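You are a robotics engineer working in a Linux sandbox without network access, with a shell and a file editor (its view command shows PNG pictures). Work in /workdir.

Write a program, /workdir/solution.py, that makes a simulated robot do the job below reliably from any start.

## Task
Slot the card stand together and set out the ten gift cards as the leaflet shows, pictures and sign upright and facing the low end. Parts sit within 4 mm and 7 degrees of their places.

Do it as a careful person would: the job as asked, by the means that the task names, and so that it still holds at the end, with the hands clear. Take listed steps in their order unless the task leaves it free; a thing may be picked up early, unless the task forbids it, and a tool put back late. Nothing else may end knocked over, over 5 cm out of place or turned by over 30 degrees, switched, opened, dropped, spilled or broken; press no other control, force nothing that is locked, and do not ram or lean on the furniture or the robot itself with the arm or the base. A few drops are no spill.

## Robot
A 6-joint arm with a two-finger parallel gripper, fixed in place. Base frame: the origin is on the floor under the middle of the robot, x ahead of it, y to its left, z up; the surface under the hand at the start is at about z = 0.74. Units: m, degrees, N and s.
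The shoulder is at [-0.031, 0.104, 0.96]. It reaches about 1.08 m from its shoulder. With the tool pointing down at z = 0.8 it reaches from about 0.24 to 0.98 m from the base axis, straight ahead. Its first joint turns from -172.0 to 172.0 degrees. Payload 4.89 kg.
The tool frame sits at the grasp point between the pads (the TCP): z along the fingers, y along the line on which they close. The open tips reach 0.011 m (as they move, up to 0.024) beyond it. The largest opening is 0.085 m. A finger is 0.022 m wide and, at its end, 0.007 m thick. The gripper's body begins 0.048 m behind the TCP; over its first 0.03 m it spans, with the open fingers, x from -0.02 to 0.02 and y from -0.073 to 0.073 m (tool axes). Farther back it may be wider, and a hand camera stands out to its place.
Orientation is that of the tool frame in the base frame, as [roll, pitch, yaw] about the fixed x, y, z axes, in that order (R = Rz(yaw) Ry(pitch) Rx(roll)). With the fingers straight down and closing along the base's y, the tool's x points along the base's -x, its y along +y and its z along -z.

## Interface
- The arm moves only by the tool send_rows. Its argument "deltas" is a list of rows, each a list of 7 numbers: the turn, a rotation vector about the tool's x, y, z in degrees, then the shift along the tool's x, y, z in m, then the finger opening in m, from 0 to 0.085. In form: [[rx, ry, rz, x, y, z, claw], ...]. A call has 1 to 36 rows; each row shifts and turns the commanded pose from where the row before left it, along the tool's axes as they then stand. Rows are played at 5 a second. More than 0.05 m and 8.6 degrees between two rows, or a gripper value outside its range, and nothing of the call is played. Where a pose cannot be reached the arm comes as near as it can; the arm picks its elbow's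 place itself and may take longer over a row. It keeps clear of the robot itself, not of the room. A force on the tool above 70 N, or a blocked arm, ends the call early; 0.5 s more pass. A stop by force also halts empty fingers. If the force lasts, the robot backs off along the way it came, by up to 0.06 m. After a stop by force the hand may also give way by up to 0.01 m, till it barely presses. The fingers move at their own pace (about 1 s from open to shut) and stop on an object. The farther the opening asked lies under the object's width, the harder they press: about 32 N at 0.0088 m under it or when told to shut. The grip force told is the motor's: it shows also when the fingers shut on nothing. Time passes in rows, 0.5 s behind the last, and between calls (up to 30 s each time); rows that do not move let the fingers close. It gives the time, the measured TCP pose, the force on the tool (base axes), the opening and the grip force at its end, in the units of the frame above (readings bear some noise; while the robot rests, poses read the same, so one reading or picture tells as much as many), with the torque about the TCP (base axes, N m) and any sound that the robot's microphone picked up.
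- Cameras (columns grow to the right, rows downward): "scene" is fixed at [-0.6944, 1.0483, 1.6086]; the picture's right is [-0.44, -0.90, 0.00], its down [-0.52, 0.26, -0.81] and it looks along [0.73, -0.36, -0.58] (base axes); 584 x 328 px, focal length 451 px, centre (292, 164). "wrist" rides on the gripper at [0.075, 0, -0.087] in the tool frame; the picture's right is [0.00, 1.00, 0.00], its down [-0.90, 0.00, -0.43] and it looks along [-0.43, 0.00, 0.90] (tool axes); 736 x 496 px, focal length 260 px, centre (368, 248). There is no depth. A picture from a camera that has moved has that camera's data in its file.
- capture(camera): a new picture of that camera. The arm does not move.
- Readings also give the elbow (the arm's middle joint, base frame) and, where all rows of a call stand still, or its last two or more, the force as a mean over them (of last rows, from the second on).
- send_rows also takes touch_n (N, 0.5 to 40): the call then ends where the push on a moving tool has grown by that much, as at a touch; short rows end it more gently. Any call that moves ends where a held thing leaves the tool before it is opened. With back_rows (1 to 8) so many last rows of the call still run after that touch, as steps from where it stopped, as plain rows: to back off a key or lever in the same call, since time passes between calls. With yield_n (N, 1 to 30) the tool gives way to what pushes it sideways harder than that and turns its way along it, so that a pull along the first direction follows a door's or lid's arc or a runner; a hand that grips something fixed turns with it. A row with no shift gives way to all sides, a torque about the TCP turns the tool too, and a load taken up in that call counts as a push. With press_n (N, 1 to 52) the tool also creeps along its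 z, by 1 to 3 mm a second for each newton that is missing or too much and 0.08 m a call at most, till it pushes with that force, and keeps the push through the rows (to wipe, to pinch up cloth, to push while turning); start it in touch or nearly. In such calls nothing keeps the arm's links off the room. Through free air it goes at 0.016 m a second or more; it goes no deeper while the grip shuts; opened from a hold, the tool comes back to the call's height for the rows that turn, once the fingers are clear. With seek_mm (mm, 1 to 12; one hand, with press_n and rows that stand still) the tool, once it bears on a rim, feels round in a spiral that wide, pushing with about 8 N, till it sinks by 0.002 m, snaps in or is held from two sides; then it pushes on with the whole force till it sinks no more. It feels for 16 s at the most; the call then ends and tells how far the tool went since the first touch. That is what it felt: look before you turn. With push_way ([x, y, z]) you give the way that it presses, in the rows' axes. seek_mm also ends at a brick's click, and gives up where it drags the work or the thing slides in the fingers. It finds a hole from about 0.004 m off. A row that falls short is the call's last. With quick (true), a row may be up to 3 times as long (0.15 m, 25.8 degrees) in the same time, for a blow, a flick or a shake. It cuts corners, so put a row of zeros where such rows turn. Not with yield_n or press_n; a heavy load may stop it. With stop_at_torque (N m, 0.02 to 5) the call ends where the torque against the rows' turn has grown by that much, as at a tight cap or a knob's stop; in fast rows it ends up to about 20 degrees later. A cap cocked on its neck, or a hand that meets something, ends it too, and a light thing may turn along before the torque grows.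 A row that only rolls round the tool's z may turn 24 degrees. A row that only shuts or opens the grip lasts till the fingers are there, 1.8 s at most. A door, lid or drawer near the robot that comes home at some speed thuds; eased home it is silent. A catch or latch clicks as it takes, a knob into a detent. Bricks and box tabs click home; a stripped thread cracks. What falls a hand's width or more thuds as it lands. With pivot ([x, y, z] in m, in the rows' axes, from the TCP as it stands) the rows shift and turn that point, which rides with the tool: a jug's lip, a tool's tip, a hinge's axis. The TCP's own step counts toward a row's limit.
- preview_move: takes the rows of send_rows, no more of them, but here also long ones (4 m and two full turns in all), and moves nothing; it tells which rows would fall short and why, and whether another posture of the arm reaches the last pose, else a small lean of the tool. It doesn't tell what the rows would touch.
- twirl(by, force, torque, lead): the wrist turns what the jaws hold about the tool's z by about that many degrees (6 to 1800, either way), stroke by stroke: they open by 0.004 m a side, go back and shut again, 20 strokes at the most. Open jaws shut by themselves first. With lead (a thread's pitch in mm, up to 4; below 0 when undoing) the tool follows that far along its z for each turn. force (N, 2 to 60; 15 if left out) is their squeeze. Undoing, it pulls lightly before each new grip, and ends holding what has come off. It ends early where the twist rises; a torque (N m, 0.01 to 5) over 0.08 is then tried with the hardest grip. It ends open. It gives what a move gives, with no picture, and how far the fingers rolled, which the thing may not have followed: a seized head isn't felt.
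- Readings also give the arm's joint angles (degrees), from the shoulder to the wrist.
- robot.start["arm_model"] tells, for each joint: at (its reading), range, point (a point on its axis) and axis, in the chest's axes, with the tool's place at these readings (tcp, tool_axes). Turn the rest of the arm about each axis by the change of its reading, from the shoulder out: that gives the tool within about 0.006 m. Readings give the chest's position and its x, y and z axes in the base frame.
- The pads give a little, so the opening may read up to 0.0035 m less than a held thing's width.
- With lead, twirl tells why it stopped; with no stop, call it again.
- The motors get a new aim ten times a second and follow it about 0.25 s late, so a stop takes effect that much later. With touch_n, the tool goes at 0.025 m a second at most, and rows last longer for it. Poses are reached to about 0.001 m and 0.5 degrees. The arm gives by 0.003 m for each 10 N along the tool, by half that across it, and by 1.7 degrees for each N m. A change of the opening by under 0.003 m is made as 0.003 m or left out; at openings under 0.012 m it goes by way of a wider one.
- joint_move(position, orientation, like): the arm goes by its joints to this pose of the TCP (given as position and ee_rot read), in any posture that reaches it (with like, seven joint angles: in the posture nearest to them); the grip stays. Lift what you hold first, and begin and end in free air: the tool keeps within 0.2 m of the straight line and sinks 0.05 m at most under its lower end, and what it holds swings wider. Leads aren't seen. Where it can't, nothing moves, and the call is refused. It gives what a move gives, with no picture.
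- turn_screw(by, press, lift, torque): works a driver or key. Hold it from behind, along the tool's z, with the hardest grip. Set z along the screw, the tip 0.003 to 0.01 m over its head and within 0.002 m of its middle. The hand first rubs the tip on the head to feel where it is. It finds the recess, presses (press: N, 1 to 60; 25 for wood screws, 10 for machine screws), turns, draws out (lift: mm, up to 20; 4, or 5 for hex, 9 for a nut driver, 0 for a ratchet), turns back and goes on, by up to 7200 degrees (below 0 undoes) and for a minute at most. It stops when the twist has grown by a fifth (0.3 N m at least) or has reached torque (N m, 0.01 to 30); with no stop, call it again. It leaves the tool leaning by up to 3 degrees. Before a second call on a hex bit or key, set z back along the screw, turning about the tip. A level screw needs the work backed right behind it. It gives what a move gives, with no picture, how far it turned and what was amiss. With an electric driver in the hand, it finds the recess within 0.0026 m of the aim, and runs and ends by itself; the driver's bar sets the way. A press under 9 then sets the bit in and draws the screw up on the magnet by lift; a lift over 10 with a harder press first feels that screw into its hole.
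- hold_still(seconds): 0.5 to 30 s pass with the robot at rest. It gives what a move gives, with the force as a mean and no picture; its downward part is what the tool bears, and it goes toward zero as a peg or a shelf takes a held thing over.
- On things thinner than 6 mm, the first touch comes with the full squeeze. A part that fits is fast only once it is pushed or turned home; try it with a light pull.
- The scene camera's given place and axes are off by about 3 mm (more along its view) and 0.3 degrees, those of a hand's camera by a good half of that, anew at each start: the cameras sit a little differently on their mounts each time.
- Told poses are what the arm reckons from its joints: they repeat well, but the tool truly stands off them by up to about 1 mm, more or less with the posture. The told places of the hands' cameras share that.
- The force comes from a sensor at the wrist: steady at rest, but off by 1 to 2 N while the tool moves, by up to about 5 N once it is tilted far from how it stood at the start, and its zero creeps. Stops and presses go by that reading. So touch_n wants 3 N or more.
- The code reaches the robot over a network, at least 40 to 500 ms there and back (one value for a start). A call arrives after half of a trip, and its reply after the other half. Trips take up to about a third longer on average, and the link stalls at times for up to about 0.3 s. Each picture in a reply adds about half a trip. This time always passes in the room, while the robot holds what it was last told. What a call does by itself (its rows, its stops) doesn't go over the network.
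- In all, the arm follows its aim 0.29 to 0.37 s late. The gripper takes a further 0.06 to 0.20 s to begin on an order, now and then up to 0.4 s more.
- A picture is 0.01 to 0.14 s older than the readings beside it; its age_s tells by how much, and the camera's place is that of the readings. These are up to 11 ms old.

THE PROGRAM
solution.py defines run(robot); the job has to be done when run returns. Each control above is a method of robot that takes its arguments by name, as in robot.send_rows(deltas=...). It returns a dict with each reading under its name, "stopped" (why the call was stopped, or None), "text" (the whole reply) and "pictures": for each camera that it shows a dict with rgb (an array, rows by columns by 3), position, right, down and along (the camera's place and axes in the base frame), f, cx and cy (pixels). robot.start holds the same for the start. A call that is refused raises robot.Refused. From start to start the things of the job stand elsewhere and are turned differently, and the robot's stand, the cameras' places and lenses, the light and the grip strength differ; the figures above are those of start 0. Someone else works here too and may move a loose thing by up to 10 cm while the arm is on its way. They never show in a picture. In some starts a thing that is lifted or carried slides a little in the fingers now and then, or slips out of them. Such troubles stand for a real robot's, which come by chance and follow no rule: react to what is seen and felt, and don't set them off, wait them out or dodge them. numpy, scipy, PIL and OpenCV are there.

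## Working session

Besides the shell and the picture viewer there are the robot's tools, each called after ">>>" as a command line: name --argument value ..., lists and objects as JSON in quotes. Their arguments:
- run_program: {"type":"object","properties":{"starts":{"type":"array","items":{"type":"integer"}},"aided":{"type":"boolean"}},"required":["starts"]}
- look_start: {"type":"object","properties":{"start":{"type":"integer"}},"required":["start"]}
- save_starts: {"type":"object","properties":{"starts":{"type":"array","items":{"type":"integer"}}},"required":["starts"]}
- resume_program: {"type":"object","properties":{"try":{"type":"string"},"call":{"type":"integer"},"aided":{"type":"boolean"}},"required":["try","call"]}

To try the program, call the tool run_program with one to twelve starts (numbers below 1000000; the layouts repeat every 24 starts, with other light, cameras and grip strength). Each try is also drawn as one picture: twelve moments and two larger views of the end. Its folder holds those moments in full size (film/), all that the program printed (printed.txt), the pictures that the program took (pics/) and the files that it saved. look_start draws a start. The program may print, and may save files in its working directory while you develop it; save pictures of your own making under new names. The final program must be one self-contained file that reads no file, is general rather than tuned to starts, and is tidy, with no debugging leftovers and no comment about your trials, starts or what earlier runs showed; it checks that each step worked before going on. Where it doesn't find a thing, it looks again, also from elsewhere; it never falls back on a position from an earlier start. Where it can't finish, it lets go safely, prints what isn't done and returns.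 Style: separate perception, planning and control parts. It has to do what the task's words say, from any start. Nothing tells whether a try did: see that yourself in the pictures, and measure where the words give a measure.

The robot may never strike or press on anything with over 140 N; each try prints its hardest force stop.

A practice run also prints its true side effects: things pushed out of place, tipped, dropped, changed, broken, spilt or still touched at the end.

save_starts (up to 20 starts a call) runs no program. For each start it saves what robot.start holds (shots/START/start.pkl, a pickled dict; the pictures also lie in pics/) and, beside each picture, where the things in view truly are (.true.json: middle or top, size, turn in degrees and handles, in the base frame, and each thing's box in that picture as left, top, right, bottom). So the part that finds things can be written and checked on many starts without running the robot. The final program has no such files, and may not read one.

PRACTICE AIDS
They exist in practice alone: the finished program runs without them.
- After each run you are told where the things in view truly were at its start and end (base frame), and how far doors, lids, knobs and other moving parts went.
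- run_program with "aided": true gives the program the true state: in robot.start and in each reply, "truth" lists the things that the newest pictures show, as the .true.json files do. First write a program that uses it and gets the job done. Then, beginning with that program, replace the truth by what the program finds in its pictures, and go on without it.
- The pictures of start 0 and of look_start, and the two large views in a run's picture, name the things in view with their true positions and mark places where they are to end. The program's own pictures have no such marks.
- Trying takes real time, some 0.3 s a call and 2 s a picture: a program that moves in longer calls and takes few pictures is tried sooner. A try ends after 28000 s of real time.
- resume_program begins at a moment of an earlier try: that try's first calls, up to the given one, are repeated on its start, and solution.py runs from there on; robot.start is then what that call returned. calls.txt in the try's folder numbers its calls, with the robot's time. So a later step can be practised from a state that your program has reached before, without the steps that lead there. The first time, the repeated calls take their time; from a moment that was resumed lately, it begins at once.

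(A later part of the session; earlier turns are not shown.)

```bash
cd /workdir && sed -n 1,330p src/m6_job.py
```

```text
# ======================================================================================
# The job
# ======================================================================================

class Workplace:
    """What is known of the kit, and moves of the hand that keep clear of it."""

    def __init__(self, robot):
        self.arm = Arm(robot)
        self.first_views = [View(robot.start["pictures"]["scene"]), self.arm.view_of(robot.start["pictures"]["wrist"])]
        self.kit, self.board, self.parts = None, None, []
        self.held, self.grip = None, None       # the part in the hand, and its pose in the tool's frame

    def list_parts(self):
        """The parts in the leaflet's order, each with its seat."""
        sides = [Side(f"{name} side", SIDE, self.kit @ holder, [self.board], shift(x, SIDE_Y) @ turn(Z, 90))
                 for name, holder, x in zip(("left", "right"), SIDE_HOLDERS, (-SIDE_X, SIDE_X))]
        rails, cards = [], []
        for (name, colours), (middle, height) in zip(LEAFLET, STEPS[::-1]):
            place = shift(SLACK / 2, SIDE_Y + middle - SLACK, height + RAIL_HEIGHT - Rail.rim)
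            rails.append(Rail(name, RAILS[name], None, [self.board, *sides], place))
            cards += [Card(colour, [rails[-1]], shift(x, 0, -SLOT_DEPTH))
                      for colour, x in zip(colours, slot_places(len(colours)))]
        toppers = [Topper(f"{name} butterfly", TOPPER, self.kit @ holder, [rails[0]], shift(x, 0, -SOCKET_DEPTH))
                   for name, holder, x in zip(("left", "right"), TOPPER_HOLDERS, (-SOCKET_X, SOCKET_X))]
        sign = Sign("sign", SIGN, self.kit @ SIGN_HOLDER, [self.board], shift(0, SIGN_Y, -SIGN_DEPTH))
        self.parts = [*sides, *rails, *cards, *toppers, sign]

    def others(self, *parts):
        return [other for other in (self.board, *self.parts) if other.pose is not None and other not in parts]

    def solids(self, without=None):
        return [*fixtures(self.kit), *(part.solid() for part in self.others(without))]

    def room(self, *without):
        obstacles = [part.obstacle() for part in self.others(*without)]
        suspected = [Solid(pose, part.shape.boxes, ()) for part in self.parts if part.pose is None for pose in part.suspected]
        return Room(self.arm.kinematics, self.kit, [*fixtures(self.kit), *obstacles], suspected)

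    def place_of(self, pose, point=(0, 0, 0)):
        return apply(inverse(self.kit) @ pose, point)

    def free_holders(self, part):
        """The holders for this kind of part in which nothing else stands or lies, the nearest to the stand first."""
        others = Blocks([other.solid() for other in self.others(part)])
        holders = sorted(part.holders, key=lambda holder: np.linalg.norm(holder[:3, 3] - (0, -100, 0)))
        return [self.kit @ holder for holder in holders if others.gaps(part.shape.blocks, self.kit @ holder).min() > 4]

    def slots(self, part):
        """Where the part could be standing."""
        return [*self.free_holders(part), *([part.seat()] if part.bearers[0].pose is not None else [])]

    def lose(self, part, pose):
        part.pose, part.done, part.suspected = None, False, [pose, *self.slots(part)]
        x, y, z = self.place_of(pose, part.shape.middle)
        part.last_seen = np.array([x, y, min(z, 80.0 if abs(x) < 145 and abs(y) < 75 else 25.0)])

    def travel(self, goal):
        points = hand_points(self.arm.claw)
        if self.held:
            sagging = [inverse(end) @ raised(end, -0.6 * self.held.sag) @ self.grip for end in (self.arm.aim, goal)]
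            points = np.concatenate([points, *(apply(pose, self.held.shape.skin) for pose in sagging)])
        self.arm.sweep(self.room(self.held).route([self.arm.aim, *self.detour(goal), goal], points), goal)

    def detour(self, goal):
        """The stops by which a butterfly is carried round the front of the stand, and not across its cards."""
        if isinstance(self.held, Topper):
            start, end = (self.place_of(tool @ self.grip) for tool in (self.arm.aim, goal))
            if start[0] * end[0] < 0 and abs(start[0] - end[0]) > 200:
                corners = [(np.sign(place[0]) * 180, -130, 10) for place in (start, end)]
                return [shift(*self.kit[:3, :3] @ (corner - end)) @ goal for corner in corners]
        return []


Sighting = collections.namedtuple("Sighting", "merit pose views")


class Scout(Workplace):
    """Finds the kit and its parts."""

    def look_from(self, tool):
        self.travel(raised(tool, self.room().lift(tool, hand_points(self.arm.claw))))
        return self.arm.look()

    def look_at(self, part, pose, tool):
        """A picture from over a grasp, shifted toward the stand's front so that a plate shows its face."""
        toward = np.sign(apply(inverse(pose) @ self.kit, (0, -400, 0))[1])
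        return self.look_from(shift(*pose[:3, 1] * toward * part.aside + Z * HOVER) @ tool)

    def look_around(self, place):
        self.arm.claw = 85.0
        tools = list(itertools.islice(self.room().viewpoints(place), 4))
        return [self.look_from(tool) for tool in sorted(tools, key=self.arm.kinematics.roll)]

    def find_kit(self):
        arm, views = self.arm, self.first_views
        arm.claw = 85.0
        for _ in range(3):
            rough, score = find_tray(views)
            arm.move(raised(arm.aim, max(0.0, rough[2, 3] + 240 - arm.aim[2, 3])), hand_pose(rough, 0, -30, 260))
            views = [arm.look()]
            found = find_board(views[0], rough)
            note('tray', score, found.support)
            if found.support > 0.5:
                for place in ((-30, 0, 150, 0, 0), (0, -10, 130, -90, 15), (0, 20, 160, -90, -12), (30, 0, 150, 180, 0)):
                    arm.move(hand_pose(found.pose, *place))
                    views.append(arm.look())
                sides = [Solid(found.pose @ holder, SIDE.boxes, ANY) for holder in SIDE_HOLDERS]
                fit, arm.mount_error = calibrate(views, found.pose, sides)
                note('calibrated', fit.support, twist_of(arm.mount_error))
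                if fit.support > 0.7:
                    self.kit, self.board = fit.pose, Part("base", BOARD, fit.pose)
                    self.board.done, arm.white = True, board_white(views, self.kit, sides)
                    return
                arm.mount_error = np.eye(4)
            views = [views[0], arm.look_from_afar()]
        raise Setback("the tray with the base was not found")

    def survey_cards(self):
        """Notes which card stands in which holder."""
        holders, solids, best = [self.kit @ holder for holder in CARD_HOLDERS], self.solids(), (-1.0, [])
        for place in ((-285, -200, 200, -90, -15), (-285, -130, 220, -90, -15), (-240, -220, 230, -90, -20)):
            names, share = name_cards(self.look_from(hand_pose(self.kit, *place)), holders, solids)
            best = max(best, (share, names))
            note('cards', names, share)
            if share > 0.4:
                break
        for name, holder in zip(best[1], holders):
            next(part for part in self.parts if part.name == f"{name} card").pose = holder @ turn(X, -4)

    def survey_rails(self, rails):
        """Finds those of the rails that lie upright on the mat."""
        self.arm.claw = 85.0
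        for place in ((250, -30, 190), (200, -60, 200, 0), (100, -120, 210)):
            missing = {rail.name: rail for rail in rails if rail.pose is None}
            if missing:
                view = self.look_from(hand_pose(self.kit, *place))
                for name, pose in find_rails(view, self.kit, missing, self.solids()).items():
                    missing[name].pose = pose

    def take_stock(self):
        self.find_kit()
        self.list_parts()
        self.survey_cards()
        rails = [part for part in self.parts if isinstance(part, Rail)]
        for rail in rails:
            self.lose(rail, self.kit @ shift(250, -60))
        self.survey_rails(rails)

    def recognise(self, part, view, pose):
        """Measures a part that should stand at about this pose; if it doesn't, its place is unknown."""
        solids = self.solids(part)
        fit, evidence = measure(view, part.shape, part.colours, pose, part.play, part.wobbles, solids, part.reaches)
        note('   recognise', part.name, 'v', view.index, 'edges %.2f %.2f' % (fit.share, fit.support), 'evidence %.2f' % evidence)
        if fit.share < 0.45 or fit.share + evidence < 0.8:
            self.lose(part, pose)
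            raise Setback("it is not where it should be")
        part.pose = fit.pose
        if part.printed and part.face is None:
            part.face = face_of([view], part.shape, part.pose, solids)
        note_truth(self, part)

    def audit(self, views, found=None):
        """Gives up for lost those parts that the views should show, but don't."""
        for part in self.parts:
            if part.pose is not None and part is not found and is_missing(views, part.shape, part.colours, part.pose, self.solids(part), part.name):
                print(f"{part.name}: it is no longer where it was")
                self.lose(part, part.pose)

    def sightings(self, part):
        """What looks like a lost part, around the place where it was last seen and then all over the tray."""
        everywhere = [(-290, -50, 10), (-110, -90, 30), (110, -90, 30), (280, -50, 0), (-110, 90, 30), (110, 90, 30)]
        guesses = [pose @ wobble for pose in part.suspected for wobble in part.wobbles]
        for place in (part.last_seen, *sorted(everywhere, key=lambda place: np.linalg.norm(place - part.last_seen))):
            for closer in (False, True):
                views, solids = self.look_around(place), self.solids()
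                if not views:
                    break
                fit, evidence = find_loose(views, part.outline, part.colours, solids, self.kit, place, guesses)
                note_found(self, part, views, solids, place, fit, evidence, guesses)
                merit, middle = fit.share + evidence, self.place_of(fit.pose, part.shape.middle)
                if merit < 0.6:
                    break
                if closer or np.linalg.norm(middle - place) < 70:
                    yield Sighting(merit * (fit.share > 0.55), fit.pose, views)
                    break
                place = np.clip(middle, (-480, -240, TABLE_Z), (420, 200, 150))

    def identify(self, part, views, pose):
        """Notes the pose of a part whose outline was found: which way round it is and, of a rail, which one it is."""
        if isinstance(part, Rail):
            rails = [part, *(rail for rail in self.parts if isinstance(rail, Rail) and rail is not part and not rail.done)]
            index, pose = identify_rail(views, [rail.shape for rail in rails], pose, self.solids())
            part.pose, rails[index].pose = rails[index].pose, pose
        elif part.face is not None:
            part.pose, part.oriented = orient(views, part.shape, pose, part.face, self.solids())
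        elif part.printed:
            part.pose = min((pose @ flip for flip in part.shape.flips()),
                            key=lambda flipped: np.linalg.norm(difference(part.suspected[0], flipped)[3:]))
        else:
            part.pose = pose

    def search(self, part):
        best = Sighting(0.7, None, [])
        for sighting in self.sightings(part):
            best = max(best, sighting, key=lambda entry: entry.merit)
            if best.merit > part.certain:
                break
        if best.pose is None:
            raise Setback("it was not found")
        self.identify(part, best.views, best.pose)
        self.audit(best.views, part)


class Fitter(Scout):
    """Takes parts and sets them into their slots."""

    def slot_of(self, part):
        """The slot that the part stands in, if it does."""
        return next((slot for slot in self.slots(part) if slant(part.pose[:3, 2]) < 13
                     and np.linalg.norm(difference(slot, part.pose)[:3]) < 4), None)

    def is_settled(self, part):
        """Whether the part stands the right way up in a slot or, if it has no holders, lies level."""
        if part.holders:
            return part.oriented and self.slot_of(part) is not None
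        return slant(part.pose[:3, 2]) < 3

    def stance(self, part):
        """The part's pose once the fingers have closed on it: they tip it upright in a slot."""
        if part.holders and self.slot_of(part) is not None:
            return part.pose @ turn(X, -difference(upright(part.pose), part.pose)[3])
        return part.pose

    def look_again(self, part, pick):
        """The pick, corrected by a last look at a part that stands in a slot or lies level on the mat."""
        self.arm.claw = pick.opening
        self.recognise(part, self.look_at(part, pick.start, pick.tool), pick.start)
        start = self.stance(part)
        tool = start @ pick.grasp.tool
        if np.linalg.norm(difference(pick.tool, tool)[:3]) > 6:
            raise Setback("it has moved")
        return pick._replace(start=start, tool=tool)

    def close_on(self, part, pose, grasp, leeway=0.0):
        """Grips the part at this pose; the pads centre it, but along them it stays where it is."""
        arm = self.arm
        arm.grip(0)
        note('   gripped', arm.opening, arm.force)
        self.held, self.grip = part, inverse(arm.pose) @ pose
        self.check_grip(grasp.width, leeway)
        off = difference(arm.pose, pose @ grasp.tool) * (1, 0, 1, 0, 1, 0)
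        self.grip, arm.holding = twist(off) @ inverse(grasp.tool), grasp.width

    def check_grip(self, width, leeway=0.0):
        slack = 0.4 + 0.12 * width
        if not width - slack < self.arm.opening < width + slack + leeway:
            self.arm.holding = None
            raise Setback("the fingers did not close on it")

    def reach_round(self, part, pick):
        """Comes in along the fingers, till they are on both sides of the part."""
        arm = self.arm
        arm.claw = pick.opening
        note('   grasp', twist_of(pick.grasp.tool), arm.claw, 'way', pick.way[-1], len(pick.way), pick.loosely)
        self.travel(pick.tool @ shift(z=-HOVER))
        part.failures.append(pick.tool)
        if arm.feel(pick.tool, limit=6, step=4) and difference(arm.pose, pick.tool)[2] > 2.5:
            self.lose(part, pick.start)
            raise Setback("the fingers met something on their way to it")

    def take(self, part, pick):
        """Grips the part, lets it swing into line with the fingers if it lies askew, and takes it free."""
        arm, settled = self.arm, self.is_settled(part)
        self.reach_round(part, pick)
        *swing, free = shifted(arm.aim, pick.way)
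        if swing and pick.loosely:
            arm.feel(*swing, limit=8, step=4)
        start = arm.aim @ inverse(pick.grasp.tool) if swing else pick.start
        self.close_on(part, start, pick.grasp, 0.0 if settled else pick.opening)
        if swing and not pick.loosely:
            arm.feel(*swing, limit=10, step=4)
        if settled:
            arm.move(free, step=6, rest=0)
        elif arm.feel(free, limit=8, step=4) and np.linalg.norm(difference(arm.pose, free)[:3]) > 5:
            arm.holding = None
            raise Setback("it is caught")
        note('   lifted', arm.opening)
        self.check_grip(pick.grasp.width, 0.5)
        part.failures = []

    def tool_for(self, seat, x=0.0, y=0.0, z=0.0):
        """The tool's pose with the held part on its way into the seat."""
        return self.held.entering(seat, x, y, z) @ inverse(self.grip)

    def offset_from(self, seat):
        return apply(inverse(seat), (self.arm.pose @ self.grip)[:3, 3]) - apply(inverse(seat), self.held.entering(seat)[:3, 3])

    def check_seat(self, part):
        """Measures, from just over the seat, what bears the part; and how a rail sits in the fingers."""
        view, bearer = self.arm.look(), part.bearers[0]
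        if isinstance(part, Rail):
            pivot = apply(inverse(self.grip), (0, 0, tip_reach(RAIL_WIDTH) - 4))
            fit = fit_shape([view], part.shape, view.tool @ self.grip, (1.5, 0.15, 4, 0.2, 2, 0.15),
                            self.solids(part), (9, 7, 5, 3, 2, 2), pivot=pivot)
            if fit.share > 0.6:
                self.grip = inverse(view.tool) @ fit.pose
        part.pose = view.tool @ self.grip
        note_truth(self, part)
        fit = fit_shape([view], bearer.shape, bearer.pose, (0.7, 0.7, 0.4, 0.1, 0.1, 0.1), self.solids(bearer))
        if fit.share > 0.5:
            bearer.pose = fit.pose

    def press_in(self, seat, *way, limit):
        """Follows offsets from the seat until the held part meets something; returns its offset then."""
        self.arm.feel(*(self.tool_for(seat, *offset) for offset in way), limit=limit)
        note(f'   feel {ncall()}', np.array(way[-1]), '->', self.offset_from(seat), 'F', seat[:3, :3].T @ self.arm.force)
        return self.offset_from(seat)

    def square_up(self, part, seat, rim, level):
        """Presses the held plate onto the rim beside its slot, which levels it and tells how low it hangs."""
        height = max(level + rim + 2, rim + 0.6 * part.sag)
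        self.arm.move(self.tool_for(seat, z=height), self.tool_for(seat, y=-7.5, z=height), step=6, rest=0)
        slide = self.press_in(seat, (0, -7.5, rim - 12), limit=part.squaring)[2] - rim
        if slide < -4:
            raise Setback("it found no rim")
        self.grip = self.grip @ shift(z=-slide)
        self.arm.move(self.tool_for(seat, y=-7.5, z=rim + 3), self.tool_for(seat, z=rim + 3), step=4, rest=0)

    def insert_plate(self, part, seat, rim):
```

```bash
cd /workdir && sed -n 331,640p src/m6_job.py; cat dev/hooks.py dev/inject.py dev/p1.py
```

```text
        """Lowers the held part into its slot; where it is blocked, lifts it and tries a little aside."""
        way = []
        for attempt, (x, y) in enumerate([(0.0, 0.0), *part.offsets]):
            way += [(x, y, way[0][2])] if way else []
            level = self.press_in(seat, *way, (x, y, -8), limit=part.press)[2]
            if level < -6.5:
                raise Setback("it found nothing to stand on")
            if level < part.home:
                return level
            way = [(x, y, max(level, rim) + 2.5)]
            if attempt % 12 == 0:
                self.square_up(part, seat, rim, level)
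                way = [(0, 0, rim + 3)]
        raise Setback("it does not go in")

    def insert_rail(self, part, seat):
        """Taps the tilted rail along the steps until its notches take both sides, then draws it forward and down."""
        x, y = 4.5, part.setback
        blocked = self.press_in(seat, (x, y, -3), limit=7)[2]
        for offset in part.offsets:
            hooked = self.press_in(seat, (x, y, blocked + 3), (offset, y, blocked + 3), (offset, y, -7), limit=7)[2]
            x = offset
            if hooked < blocked - 3.1:
                break
        else:
            raise Setback("its notches do not take the sides")
        height = hooked + 0.4
        for along, across in ((0, -0.6), (-0.6, -0.9), (0.6, -0.9), (0, -1.6), (-1.2, -1.0), (1.2, -1.0), (0, -2.2)):
            level = self.press_in(seat, (x, y, height), (offset + along, across, height),
                                  (offset + along, across, -7), limit=7)[2]
            if level < max(hooked - 2.4, 1.1):
                return
            x, y, height = offset + along, across, level + 3.0

    def let_go(self, part):
        arm = self.arm
        arm.grip(arm.holding + 2 * part.release)
        self.held = None
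        arm.move(arm.aim @ shift(z=-HOVER), step=8, rest=0)

    def set_in(self, part, stopover):
        """Carries the held part to its seat or to a stopover, sets it in, lets go and looks how it sits."""
        arm, (seat, rim) = self.arm, (part.seat(), part.rim) if stopover is None else (stopover, part.holder_rim)
        self.travel(self.tool_for(seat, y=part.setback, z=rim + part.sag))
        if stopover is None:
            self.check_seat(part)
            seat = part.seat()
            arm.move(self.tool_for(seat, y=part.setback, z=rim + part.sag - 3), step=3, rest=0)
        if isinstance(part, Rail):
            self.insert_rail(part, seat)
        else:
            level = self.insert_plate(part, seat, rim)
            if isinstance(part, Side):
                # In the same corner of their slots the sides stand as far apart as the rails' notches.
                arm.move(self.tool_for(seat, -SLACK - 0.8, -SLACK - 0.8, level + 0.3), step=1.0)
                seat = seat @ shift(-SLACK, -SLACK)
            elif isinstance(part, Sign):
                # Drawn against the end of the slot at which it is held, it can't rest on the rim at the other.
                way = seat[:3, 0] * 4.0 * np.sign(inverse(self.grip)[0, 3]) + 0.3 * Z
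                arm.feel(shift(*way) @ arm.aim, limit=3, step=1.0)
                note('   drawn', self.offset_from(seat), arm.force)
        part.pose = seat
        self.let_go(part)
        if not part.oriented:
            self.lose(part, seat)
        else:
            self.recognise(part, self.look_at(part, seat, seat @ part.grasps()[0].tool if stopover is not None else seat @ inverse(self.grip)), seat)
            note('released', part.name, part.misplacement(seat), part.sits_in(seat))


class Handler(Fitter):
    """The steps by which a part gets from one place to another."""

    def move(self, part, pick, stopover):
        self.take(part, self.look_again(part, pick) if self.is_settled(part) else pick)
        self.set_in(part, stopover)

    def lower_onto(self, pose):
        """Carries the held part over a pose and lowers it until it touches."""
        self.travel(raised(pose, self.held.sag) @ inverse(self.grip))
        touched = self.arm.feel(raised(pose, -12) @ inverse(self.grip), limit=4)
        note('   lowered', touched, (self.arm.pose @ self.grip)[2, 3] - pose[2, 3])

    def stand_up(self, part, stands, holder):
        """Stands the held plate on its edges and swings the loose fingers round it, till it can go into the holder."""
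        arm = self.arm
        for pose, swing in stands:
            note('   stand', twist_of(inverse(self.kit) @ pose), lean_of(swing[0]), lean_of(swing[-1]))
            self.lower_onto(pose)
            arm.grip(LOOSE)
            tools = [arm.aim, *(pose @ grasp.tool for grasp in swing)]
            arm.follow([tool for a, b in zip(tools, tools[1:]) for tool in arm.kinematics.line(a, b, 10.0, 8.0)])
            self.close_on(part, pose, swing[-1])
        self.set_in(part, holder)

    def retrieve(self, part, pick, stands, holder):
        self.take(part, pick)
        self.stand_up(part, stands, holder)

    def put_down(self, part, pose):
        self.lower_onto(pose)
        self.let_go(part)
        self.lose(part, pose)

    def lay_down(self, part, pick, pose):
        self.take(part, pick)
        self.put_down(part, pose)

    def drag(self, part, end, tools):
        """Slides a lying plate along with the finger tips pressed on its face."""
        arm = self.arm
        arm.claw = FINGERTIPS
        self.travel(tools[0] @ shift(z=-HOVER))
        part.failures.append(tools[0])
        unloaded = -arm.force @ arm.pose[:3, 2]
        touched = arm.feel(tools[0] @ shift(z=6), limit=4, step=3)
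        note('   touch', touched, difference(tools[0], arm.pose), unloaded, 'to', self.place_of(end, part.shape.middle))
        if touched and difference(tools[0], arm.pose)[2] > -5:
            arm.wipe([shift(*(tool - tools[0])[:3, 3]) @ arm.aim for tool in tools[1:]], max(6 + unloaded, 2))
            note('   dragged', difference(tools[-1], arm.pose), arm.force)
        else:
            end = part.pose
        arm.move(arm.aim @ shift(z=-HOVER), step=8, rest=0)
        self.lose(part, end)

    def put_aside(self, part):
        """Takes a part that did not go in to where it can be gripped afresh."""
        arm, room, holders = self.arm, self.room(part), self.free_holders(part)
        grasp = Grasp(inverse(self.grip), arm.holding)
        arm.move(raised(arm.aim, part.rim + 5), step=6)
        righting = part.stands and plan_righting(room, part, grasp, holders)
        rest = None if righting else plan_rest(room, part, grasp, holders)
        if righting:
            self.stand_up(part, *righting)
        elif rest is not None:
            self.put_down(part, rest)
        else:
            raise Setback("there is no place to put it")

    def back_off(self):
        """After a setback: puts what is held somewhere safe, and draws the hand back."""
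        arm, part = self.arm, self.held
        if part and arm.holding:
            try:
                self.put_aside(part)
                return
            except Setback as setback:
                print(f"{part.name}: {setback}")
        if self.held:
            if arm.holding:
                arm.feel(raised(arm.aim, -150), limit=4, step=4)
            self.lose(part, arm.pose @ self.grip)
            self.held = None
        arm.grip(max(arm.claw, arm.opening + 8) if arm.claw < 20 else arm.claw)
        arm.feel(arm.aim @ shift(z=-25), limit=10, step=5)


class Builder(Handler):
    """Takes the parts one by one to their seats, and picks up what falls."""

    TRIES = 12

    def placing(self, part):
        """The step that takes a settled part to its seat, or nearer to it."""
        stopovers = [holder for holder in self.free_holders(part) if not part.sits_in(holder)]
        plan = plan_move(self.room(part), part, self.stance(part), stopovers)
        return plan and functools.partial(self.move, part, *plan)

    def gathering(self, part, room, margin, due):
        """The step that gets a part from where it has fallen to where it can be taken properly, or to its seat if due."""
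        holders = self.free_holders(part)
        if part.stands:
            plan = plan_retrieval(room, part, part.pose, holders, margin)
            if plan:
                return functools.partial(self.retrieve, part, *plan)
        else:
            for target in [None] * due + holders:
                pick = plan_transfer(room, part, part.pose, part.seat() if target is None else target, margin)
                if pick:
                    return functools.partial(self.move, part, pick, target)
        plan = plan_laying(room, part, holders, margin)
        return plan and functools.partial(self.lay_down, part, *plan)

    def parking(self, part, stray):
        """The step that takes a settled part well away from a stray one."""
        room, start = self.room(part), self.stance(part)
        if not part.holders:
            plan = plan_laying(room, part, [], MARGINS[-1], away_from=stray)
            return plan and functools.partial(self.lay_down, part, *plan)
        holders = sorted(self.free_holders(part), key=lambda holder: -stray.distance(part.shape, holder))
        targets = [holder for holder in holders if stray.distance(part.shape, holder) > stray.distance(part.shape, start) + 30]
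        targets += [None] * (not part.done and all(bearer.done for bearer in part.bearers))
        for target in targets:
            pick = plan_transfer(room, part, start, part.seat() if target is None else target, MARGINS[-1])
            if pick:
                return functools.partial(self.move, part, pick, target)
        return None

    def unblocking(self, part, margin, due):
        """The step that takes away one of the fewest parts that keep the hand from a stray one."""
        near = [other for other in self.others(part, self.board)
                if self.can_spare(other) and part.distance(other.shape, other.pose) < 100]
        near.sort(key=lambda other: (isinstance(other, Rail), part.distance(other.shape, other.pose)))

        def helps(blockers):
            return self.gathering(part, self.room(part, *blockers), margin, due)

        if not near or not helps(near):
            return None
        for other in near[::-1]:
            if helps([blocker for blocker in near if blocker is not other]):
                near.remove(other)
        note('   blockers', [other.name for other in near])
        step = next(filter(None, (self.parking(other, part) for other in near)), None)
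        return step and functools.partial(self.unblock, step.args[0], step, part)

    def can_spare(self, part):
        """Whether the part can be taken away and put back: a rail can't, once cards stand on it or in front of it."""
        if isinstance(part, Side) or part.tries >= self.TRIES or not self.is_settled(part):
            return False
        return not (isinstance(part, Rail) and part.done and any(
            isinstance(card, Card) and card.done and card.bearers[0].place[1, 3] <= part.place[1, 3] for card in self.parts))

    def unblock(self, part, step, stray):
        """Takes a part away from a stray one, which may settle anew."""
        try:
            step()
        finally:
            self.lose(stray, stray.pose)

    def dragging(self, part, drags):
        """The step that drags a lying plate to where a finger can get under it."""
        room, holders = self.room(part), self.free_holders(part)
        drag = next((drag for drag in drags if plan_retrieval(room, part, drag[0], holders, 3.0)), None)
        return drag and functools.partial(self.drag, part, *drag)

    def clearing(self, part, drags):
        """The step that drags a lying plate as near as it goes to the open mat."""
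        drag = min(drags, key=lambda drag: np.linalg.norm(self.place_of(drag[0], part.shape.middle) - CLEARING), default=None)
        return drag and functools.partial(self.drag, part, *drag)

    def recovery(self, part, due):
        """The surest step toward getting a stray part back."""
        room, (wide, narrow) = self.room(part), MARGINS
        step = self.gathering(part, room, wide, due)
        drags = [] if step or isinstance(part, Rail) else plan_drags(room, part, wide)
        return (step or self.dragging(part, drags) or self.unblocking(part, wide, due)
                or self.gathering(part, room, narrow, due) or self.unblocking(part, narrow, due) or self.clearing(part, drags))

    def steps(self):
        """What can be done, the most pressing first: to find what is lost, to gather what has fallen, to go on."""
        left = [part for part in self.parts if not part.done and part.tries < self.TRIES]
        ready = [part for part in left if all(bearer.done for bearer in part.bearers)]
        for part in left:
            if part.pose is None:
                yield functools.partial(self.search, part)
        for part in left:
            if not self.is_settled(part):
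                yield self.recovery(part, part in ready[:1])
                note('NO PLAN', part.name, twist_of(inverse(self.kit) @ part.pose))
        for part in ready:
            if self.is_settled(part) and self.room(part).takes(part.shape, raised(part.seat(), part.rim), -1.0):
                yield self.placing(part)
                yield self.recovery(part, True) if not part.holders or not part.sits_in(self.slot_of(part)) else None
                note('NO PLAN (settled)', part.name, twist_of(inverse(self.kit) @ part.pose))
        for part in left:
            if part.failures:
                part.failures = []
                yield functools.partial(self.search, part)

    def work(self):
        """Does the next step; returns whether there was one."""
        for part in self.parts:
            part.done = (all(bearer.done for bearer in part.bearers) and part.oriented and part.sits_in(part.seat()))
        step = next(filter(None, self.steps()), None)
        if step:
            part = step.args[0]
            checkpoint(self)
            note(f'== {part.name} {step.func.__name__} call {ncall()}')
            part.tries += step.func != self.search
            try:
                step()
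            except Setback as setback:
                print(f"{(self.held or part).name}: {setback}")
                part.tries += 4 * (step.func == self.search)
                self.back_off()
        return step is not None

    def build(self):
        if self.kit is None:
            self.take_stock()
        for _ in range(3):
            while self.work():
                pass
            done = [part.done for part in self.parts]
            self.arm.claw = 85.0
            self.audit([self.look_from(hand_pose(self.kit, *place)) for place in ((-60, -150, 200, -90, -20), (60, -150, 200, -90, -20), (0, -10, 260, -90, 0))])
            if done == [part.done for part in self.parts]:
                break
        print("not done:", [part.name for part in self.parts if not part.done])


def run(robot):
    builder = make_builder(robot)
    try:
        builder.build()
    except Setback as setback:
        print("STOP", setback)
        builder.arm.look(); builder.arm.look_from_afar()


# ---- development hooks (not part of the final program) ----
import pickle as _pk, time as _time, base64 as _b64
np.set_printoptions(precision=2, suppress=True, linewidth=200)
_LOG = {'views': [], 'fits': [], 'calls': [], 'checkpoints': {}, 'truths': []}
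_BASE = [0]
_OUT = open('notes.txt', 'w')
def note(*a): print(*a, file=_OUT, flush=True)
_print = print
def print(*a, **k):
    _print(*a, **k)
    if not k: _print('PRINT', *a, file=_OUT, flush=True)
def _shape_name(shape):
    for k, v in list(globals().items()):
        if v is shape: return k
    for k, v in RAILS.items():
        if v is shape: return k
    return '?'
_view_init = View.__init__
def _vi(self, picture, *a, **k):
    _view_init(self, picture, *a, **k)
    self.index = len(_LOG['views']); self.call = ncall(); self.truth = _LOG.get('truth'); _LOG['views'].append(self)
    cv2.imwrite(f'v{self.index:03d}.png', self.rgb[..., ::-1])
View.__init__ = _vi
_fit_shape = fit_shape
def fit_shape(views, shape, guess, spread, solids=(), *a, **k):
    f = _fit_shape(views, shape, guess, spread, solids, *a, **k)
    if len(views) > 2: return f
    _LOG['fits'].append(dict(views=[v.index for v in views], shape=_shape_name(shape), guess=guess, spread=spread, solids=[tuple(s) for s in solids], k=k, pose=f.pose, support=f.support))
    note(f"      fit#{len(_LOG['fits'])-1} {_shape_name(shape)} v{[v.index for v in views]} d={difference(guess, f.pose)} sup={f.support:.2f} share={f.share:.2f}")
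    return f
class _Spy:
    def __init__(s, r): s.r = r; s.start = r.start; s.Refused = r.Refused
    def __getattr__(s, name):
        def call(**k):
            out = getattr(s.r, name)(**k)
            _LOG['calls'].append((name, k, {a: b for a, b in out.items() if a not in ('pictures', 'truth')}))
            heard = [l for l in out.get('text', '').split('\n') if 'sound' in l or 'heard' in l]
            if (out.get('stopped') and 'as was asked' not in out['stopped']) or heard: note('   CALL', ncall(), 'stopped:', out.get('stopped'), heard)
            if out.get('truth'): _LOG['truth'] = out['truth']
            return out
        return call
def ncall(): return _BASE[0] + len(_LOG['calls'])
def _truths(b, part):
    t = _LOG.get('truth') or []
    key = {'side': 'side', 'card': part.name.split()[0], 'butterfly': 'butterfly'}.get(part.name.split()[-1], part.name)
    return [t for t in (t['things'] if isinstance(t, dict) else t) if key in t['name']]
def note_truth(b, part):
    bx = part.shape.boxes; mid = apply(part.pose, (bx[:, 0].min(0) + bx[:, 1].max(0)) / 2)
    for t in sorted(_truths(b, part), key=lambda t: np.linalg.norm(np.array(t['centre']) * 1000 - mid))[:1]:
        d = part.pose[:3, :3].T @ (np.array(t['centre']) * 1000 - mid)
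        note('      truth-belief', d, 'yaw', round(float(wrap(t['yaw'] - heading(part.pose))), 1), 'tilt', t['tilt'], 'believed', round(float(slant(part.pose[:3, 2])), 1))
def note_found(b, part, views, solids, place, fit, share, guesses=None):
    _LOG.setdefault('found', []).append(dict(name=part.name, colours=part.colours, shape=_shape_name(part.outline), views=[v.index for v in views], solids=[tuple(s) for s in solids], kit=b.kit, place=place, pose=fit.pose, face=part.face, suspected=list(part.suspected), truth=_truths(b, part)))
    note(f"   FOUND#{len(_LOG['found'])-1}", part.name, 'v', views[0].index, 'call', ncall(), 'mid', b.place_of(fit.pose, part.shape.middle).round(), 'normal slant %.0f' % slant(fit.pose[:3, 1]), 'edges %.2f evidence %.2f' % (fit.share, share),
         'TRUE', [(apply(inverse(b.kit), np.array(t['centre']) * 1000).round().tolist(), t['tilt']) for t in _truths(b, part)])
def checkpoint(b):
    plain = lambda o: {k: v for k, v in o.__dict__.items() if k not in ('robot', 'kinematics', 'shape', 'outline', 'bearers', 'place')}
    _LOG['checkpoints'][ncall()] = dict(kit=b.kit, arm=plain(b.arm), kin=b.arm.kinematics.__dict__, board=b.board.pose, parts=[plain(p) for p in b.parts], call=ncall())
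    _LOG['checkpoints'][ncall()] = _pk.loads(_pk.dumps(_LOG['checkpoints'][ncall()]))
def make_builder(robot):
    if not globals().get('RESUME'): return Builder(robot)
    c = _pk.loads(_b64.b64decode(RESUME)); _BASE[0] = c['call']
    b = Builder.__new__(Builder); b.arm = Arm.__new__(Arm); b.arm.__dict__.update(c['arm']); b.arm.robot = robot
    b.arm.kinematics = Kinematics.__new__(Kinematics); b.arm.kinematics.__dict__.update(c['kin'])
    b.kit = c['kit']; b.board = Part('base', BOARD, c['board']); b.board.done = True; b.held = b.grip = None; b.list_parts()
    for p, d in zip(b.parts, c['parts']): p.__dict__.update(d)
    return b
_run = run
def run(robot):
    t0 = _time.time()
    try: _run(_Spy(robot))
    finally:
        _LOG['views'] = [{k: v for k, v in view.__dict__.items() if k in ('camera', 'focal', 'centre', 'tool', 'opening', 'index', 'call', 'truth', 'white')} for view in _LOG['views']]
        _pk.dump(_LOG, open('log.pkl', 'wb'))
        print('calls', ncall(), 'views', len(_LOG['views']), 'real', round(_time.time() - t0))

# ---- practice: the hand opens at a random row of a carry ----
_INJ = dict(armed=False, rng=None, count=0, seen=set())
_travel = Workplace.travel
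def _tr(self, goal):
    if _INJ['rng'] is None and self.kit is not None:
        _INJ['rng'] = np.random.default_rng(int(abs(self.kit[0, 3]) * 100) + SEED)
    part = self.held
    if part and part.name not in _INJ['seen'] and part.tries <= 2 and _INJ['count'] < MOST:
        _INJ['seen'].add(part.name)
        if _INJ['rng'].random() < CHANCE.get(type(part).__name__, 0):
            _INJ['armed'] = True; _INJ['count'] += 1; _INJ['width'] = self.arm.holding
    _travel(self, goal)
Workplace.travel = _tr
_getattr = _Spy.__getattr__
def _ga(s, name):
    call = _getattr(s, name)
    def wrapped(**k):
        if name == 'send_rows' and _INJ['armed']:
            _INJ['armed'] = False
            rows = k['deltas']; n = int(_INJ['rng'].integers(3, max(4, len(rows) - 3)))
            rows = [list(r) for r in rows[:n + 2]]
            for r in rows[n:]: r[6] = round((_INJ['width'] + 16) / 1000, 4)
            out = dict(call(deltas=rows)); out['stopped'] = f'stopped in row {n}: the held thing left the tool (practice)'
            note('   INJECTED drop in row', n, 'of', len(k['deltas']))
            return out
        return call(**k)
    return wrapped
_Spy.__getattr__ = _ga
SEED, MOST, CHANCE = 1, 4, dict(Card=0.3, Topper=0.5, Sign=0.6)
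```

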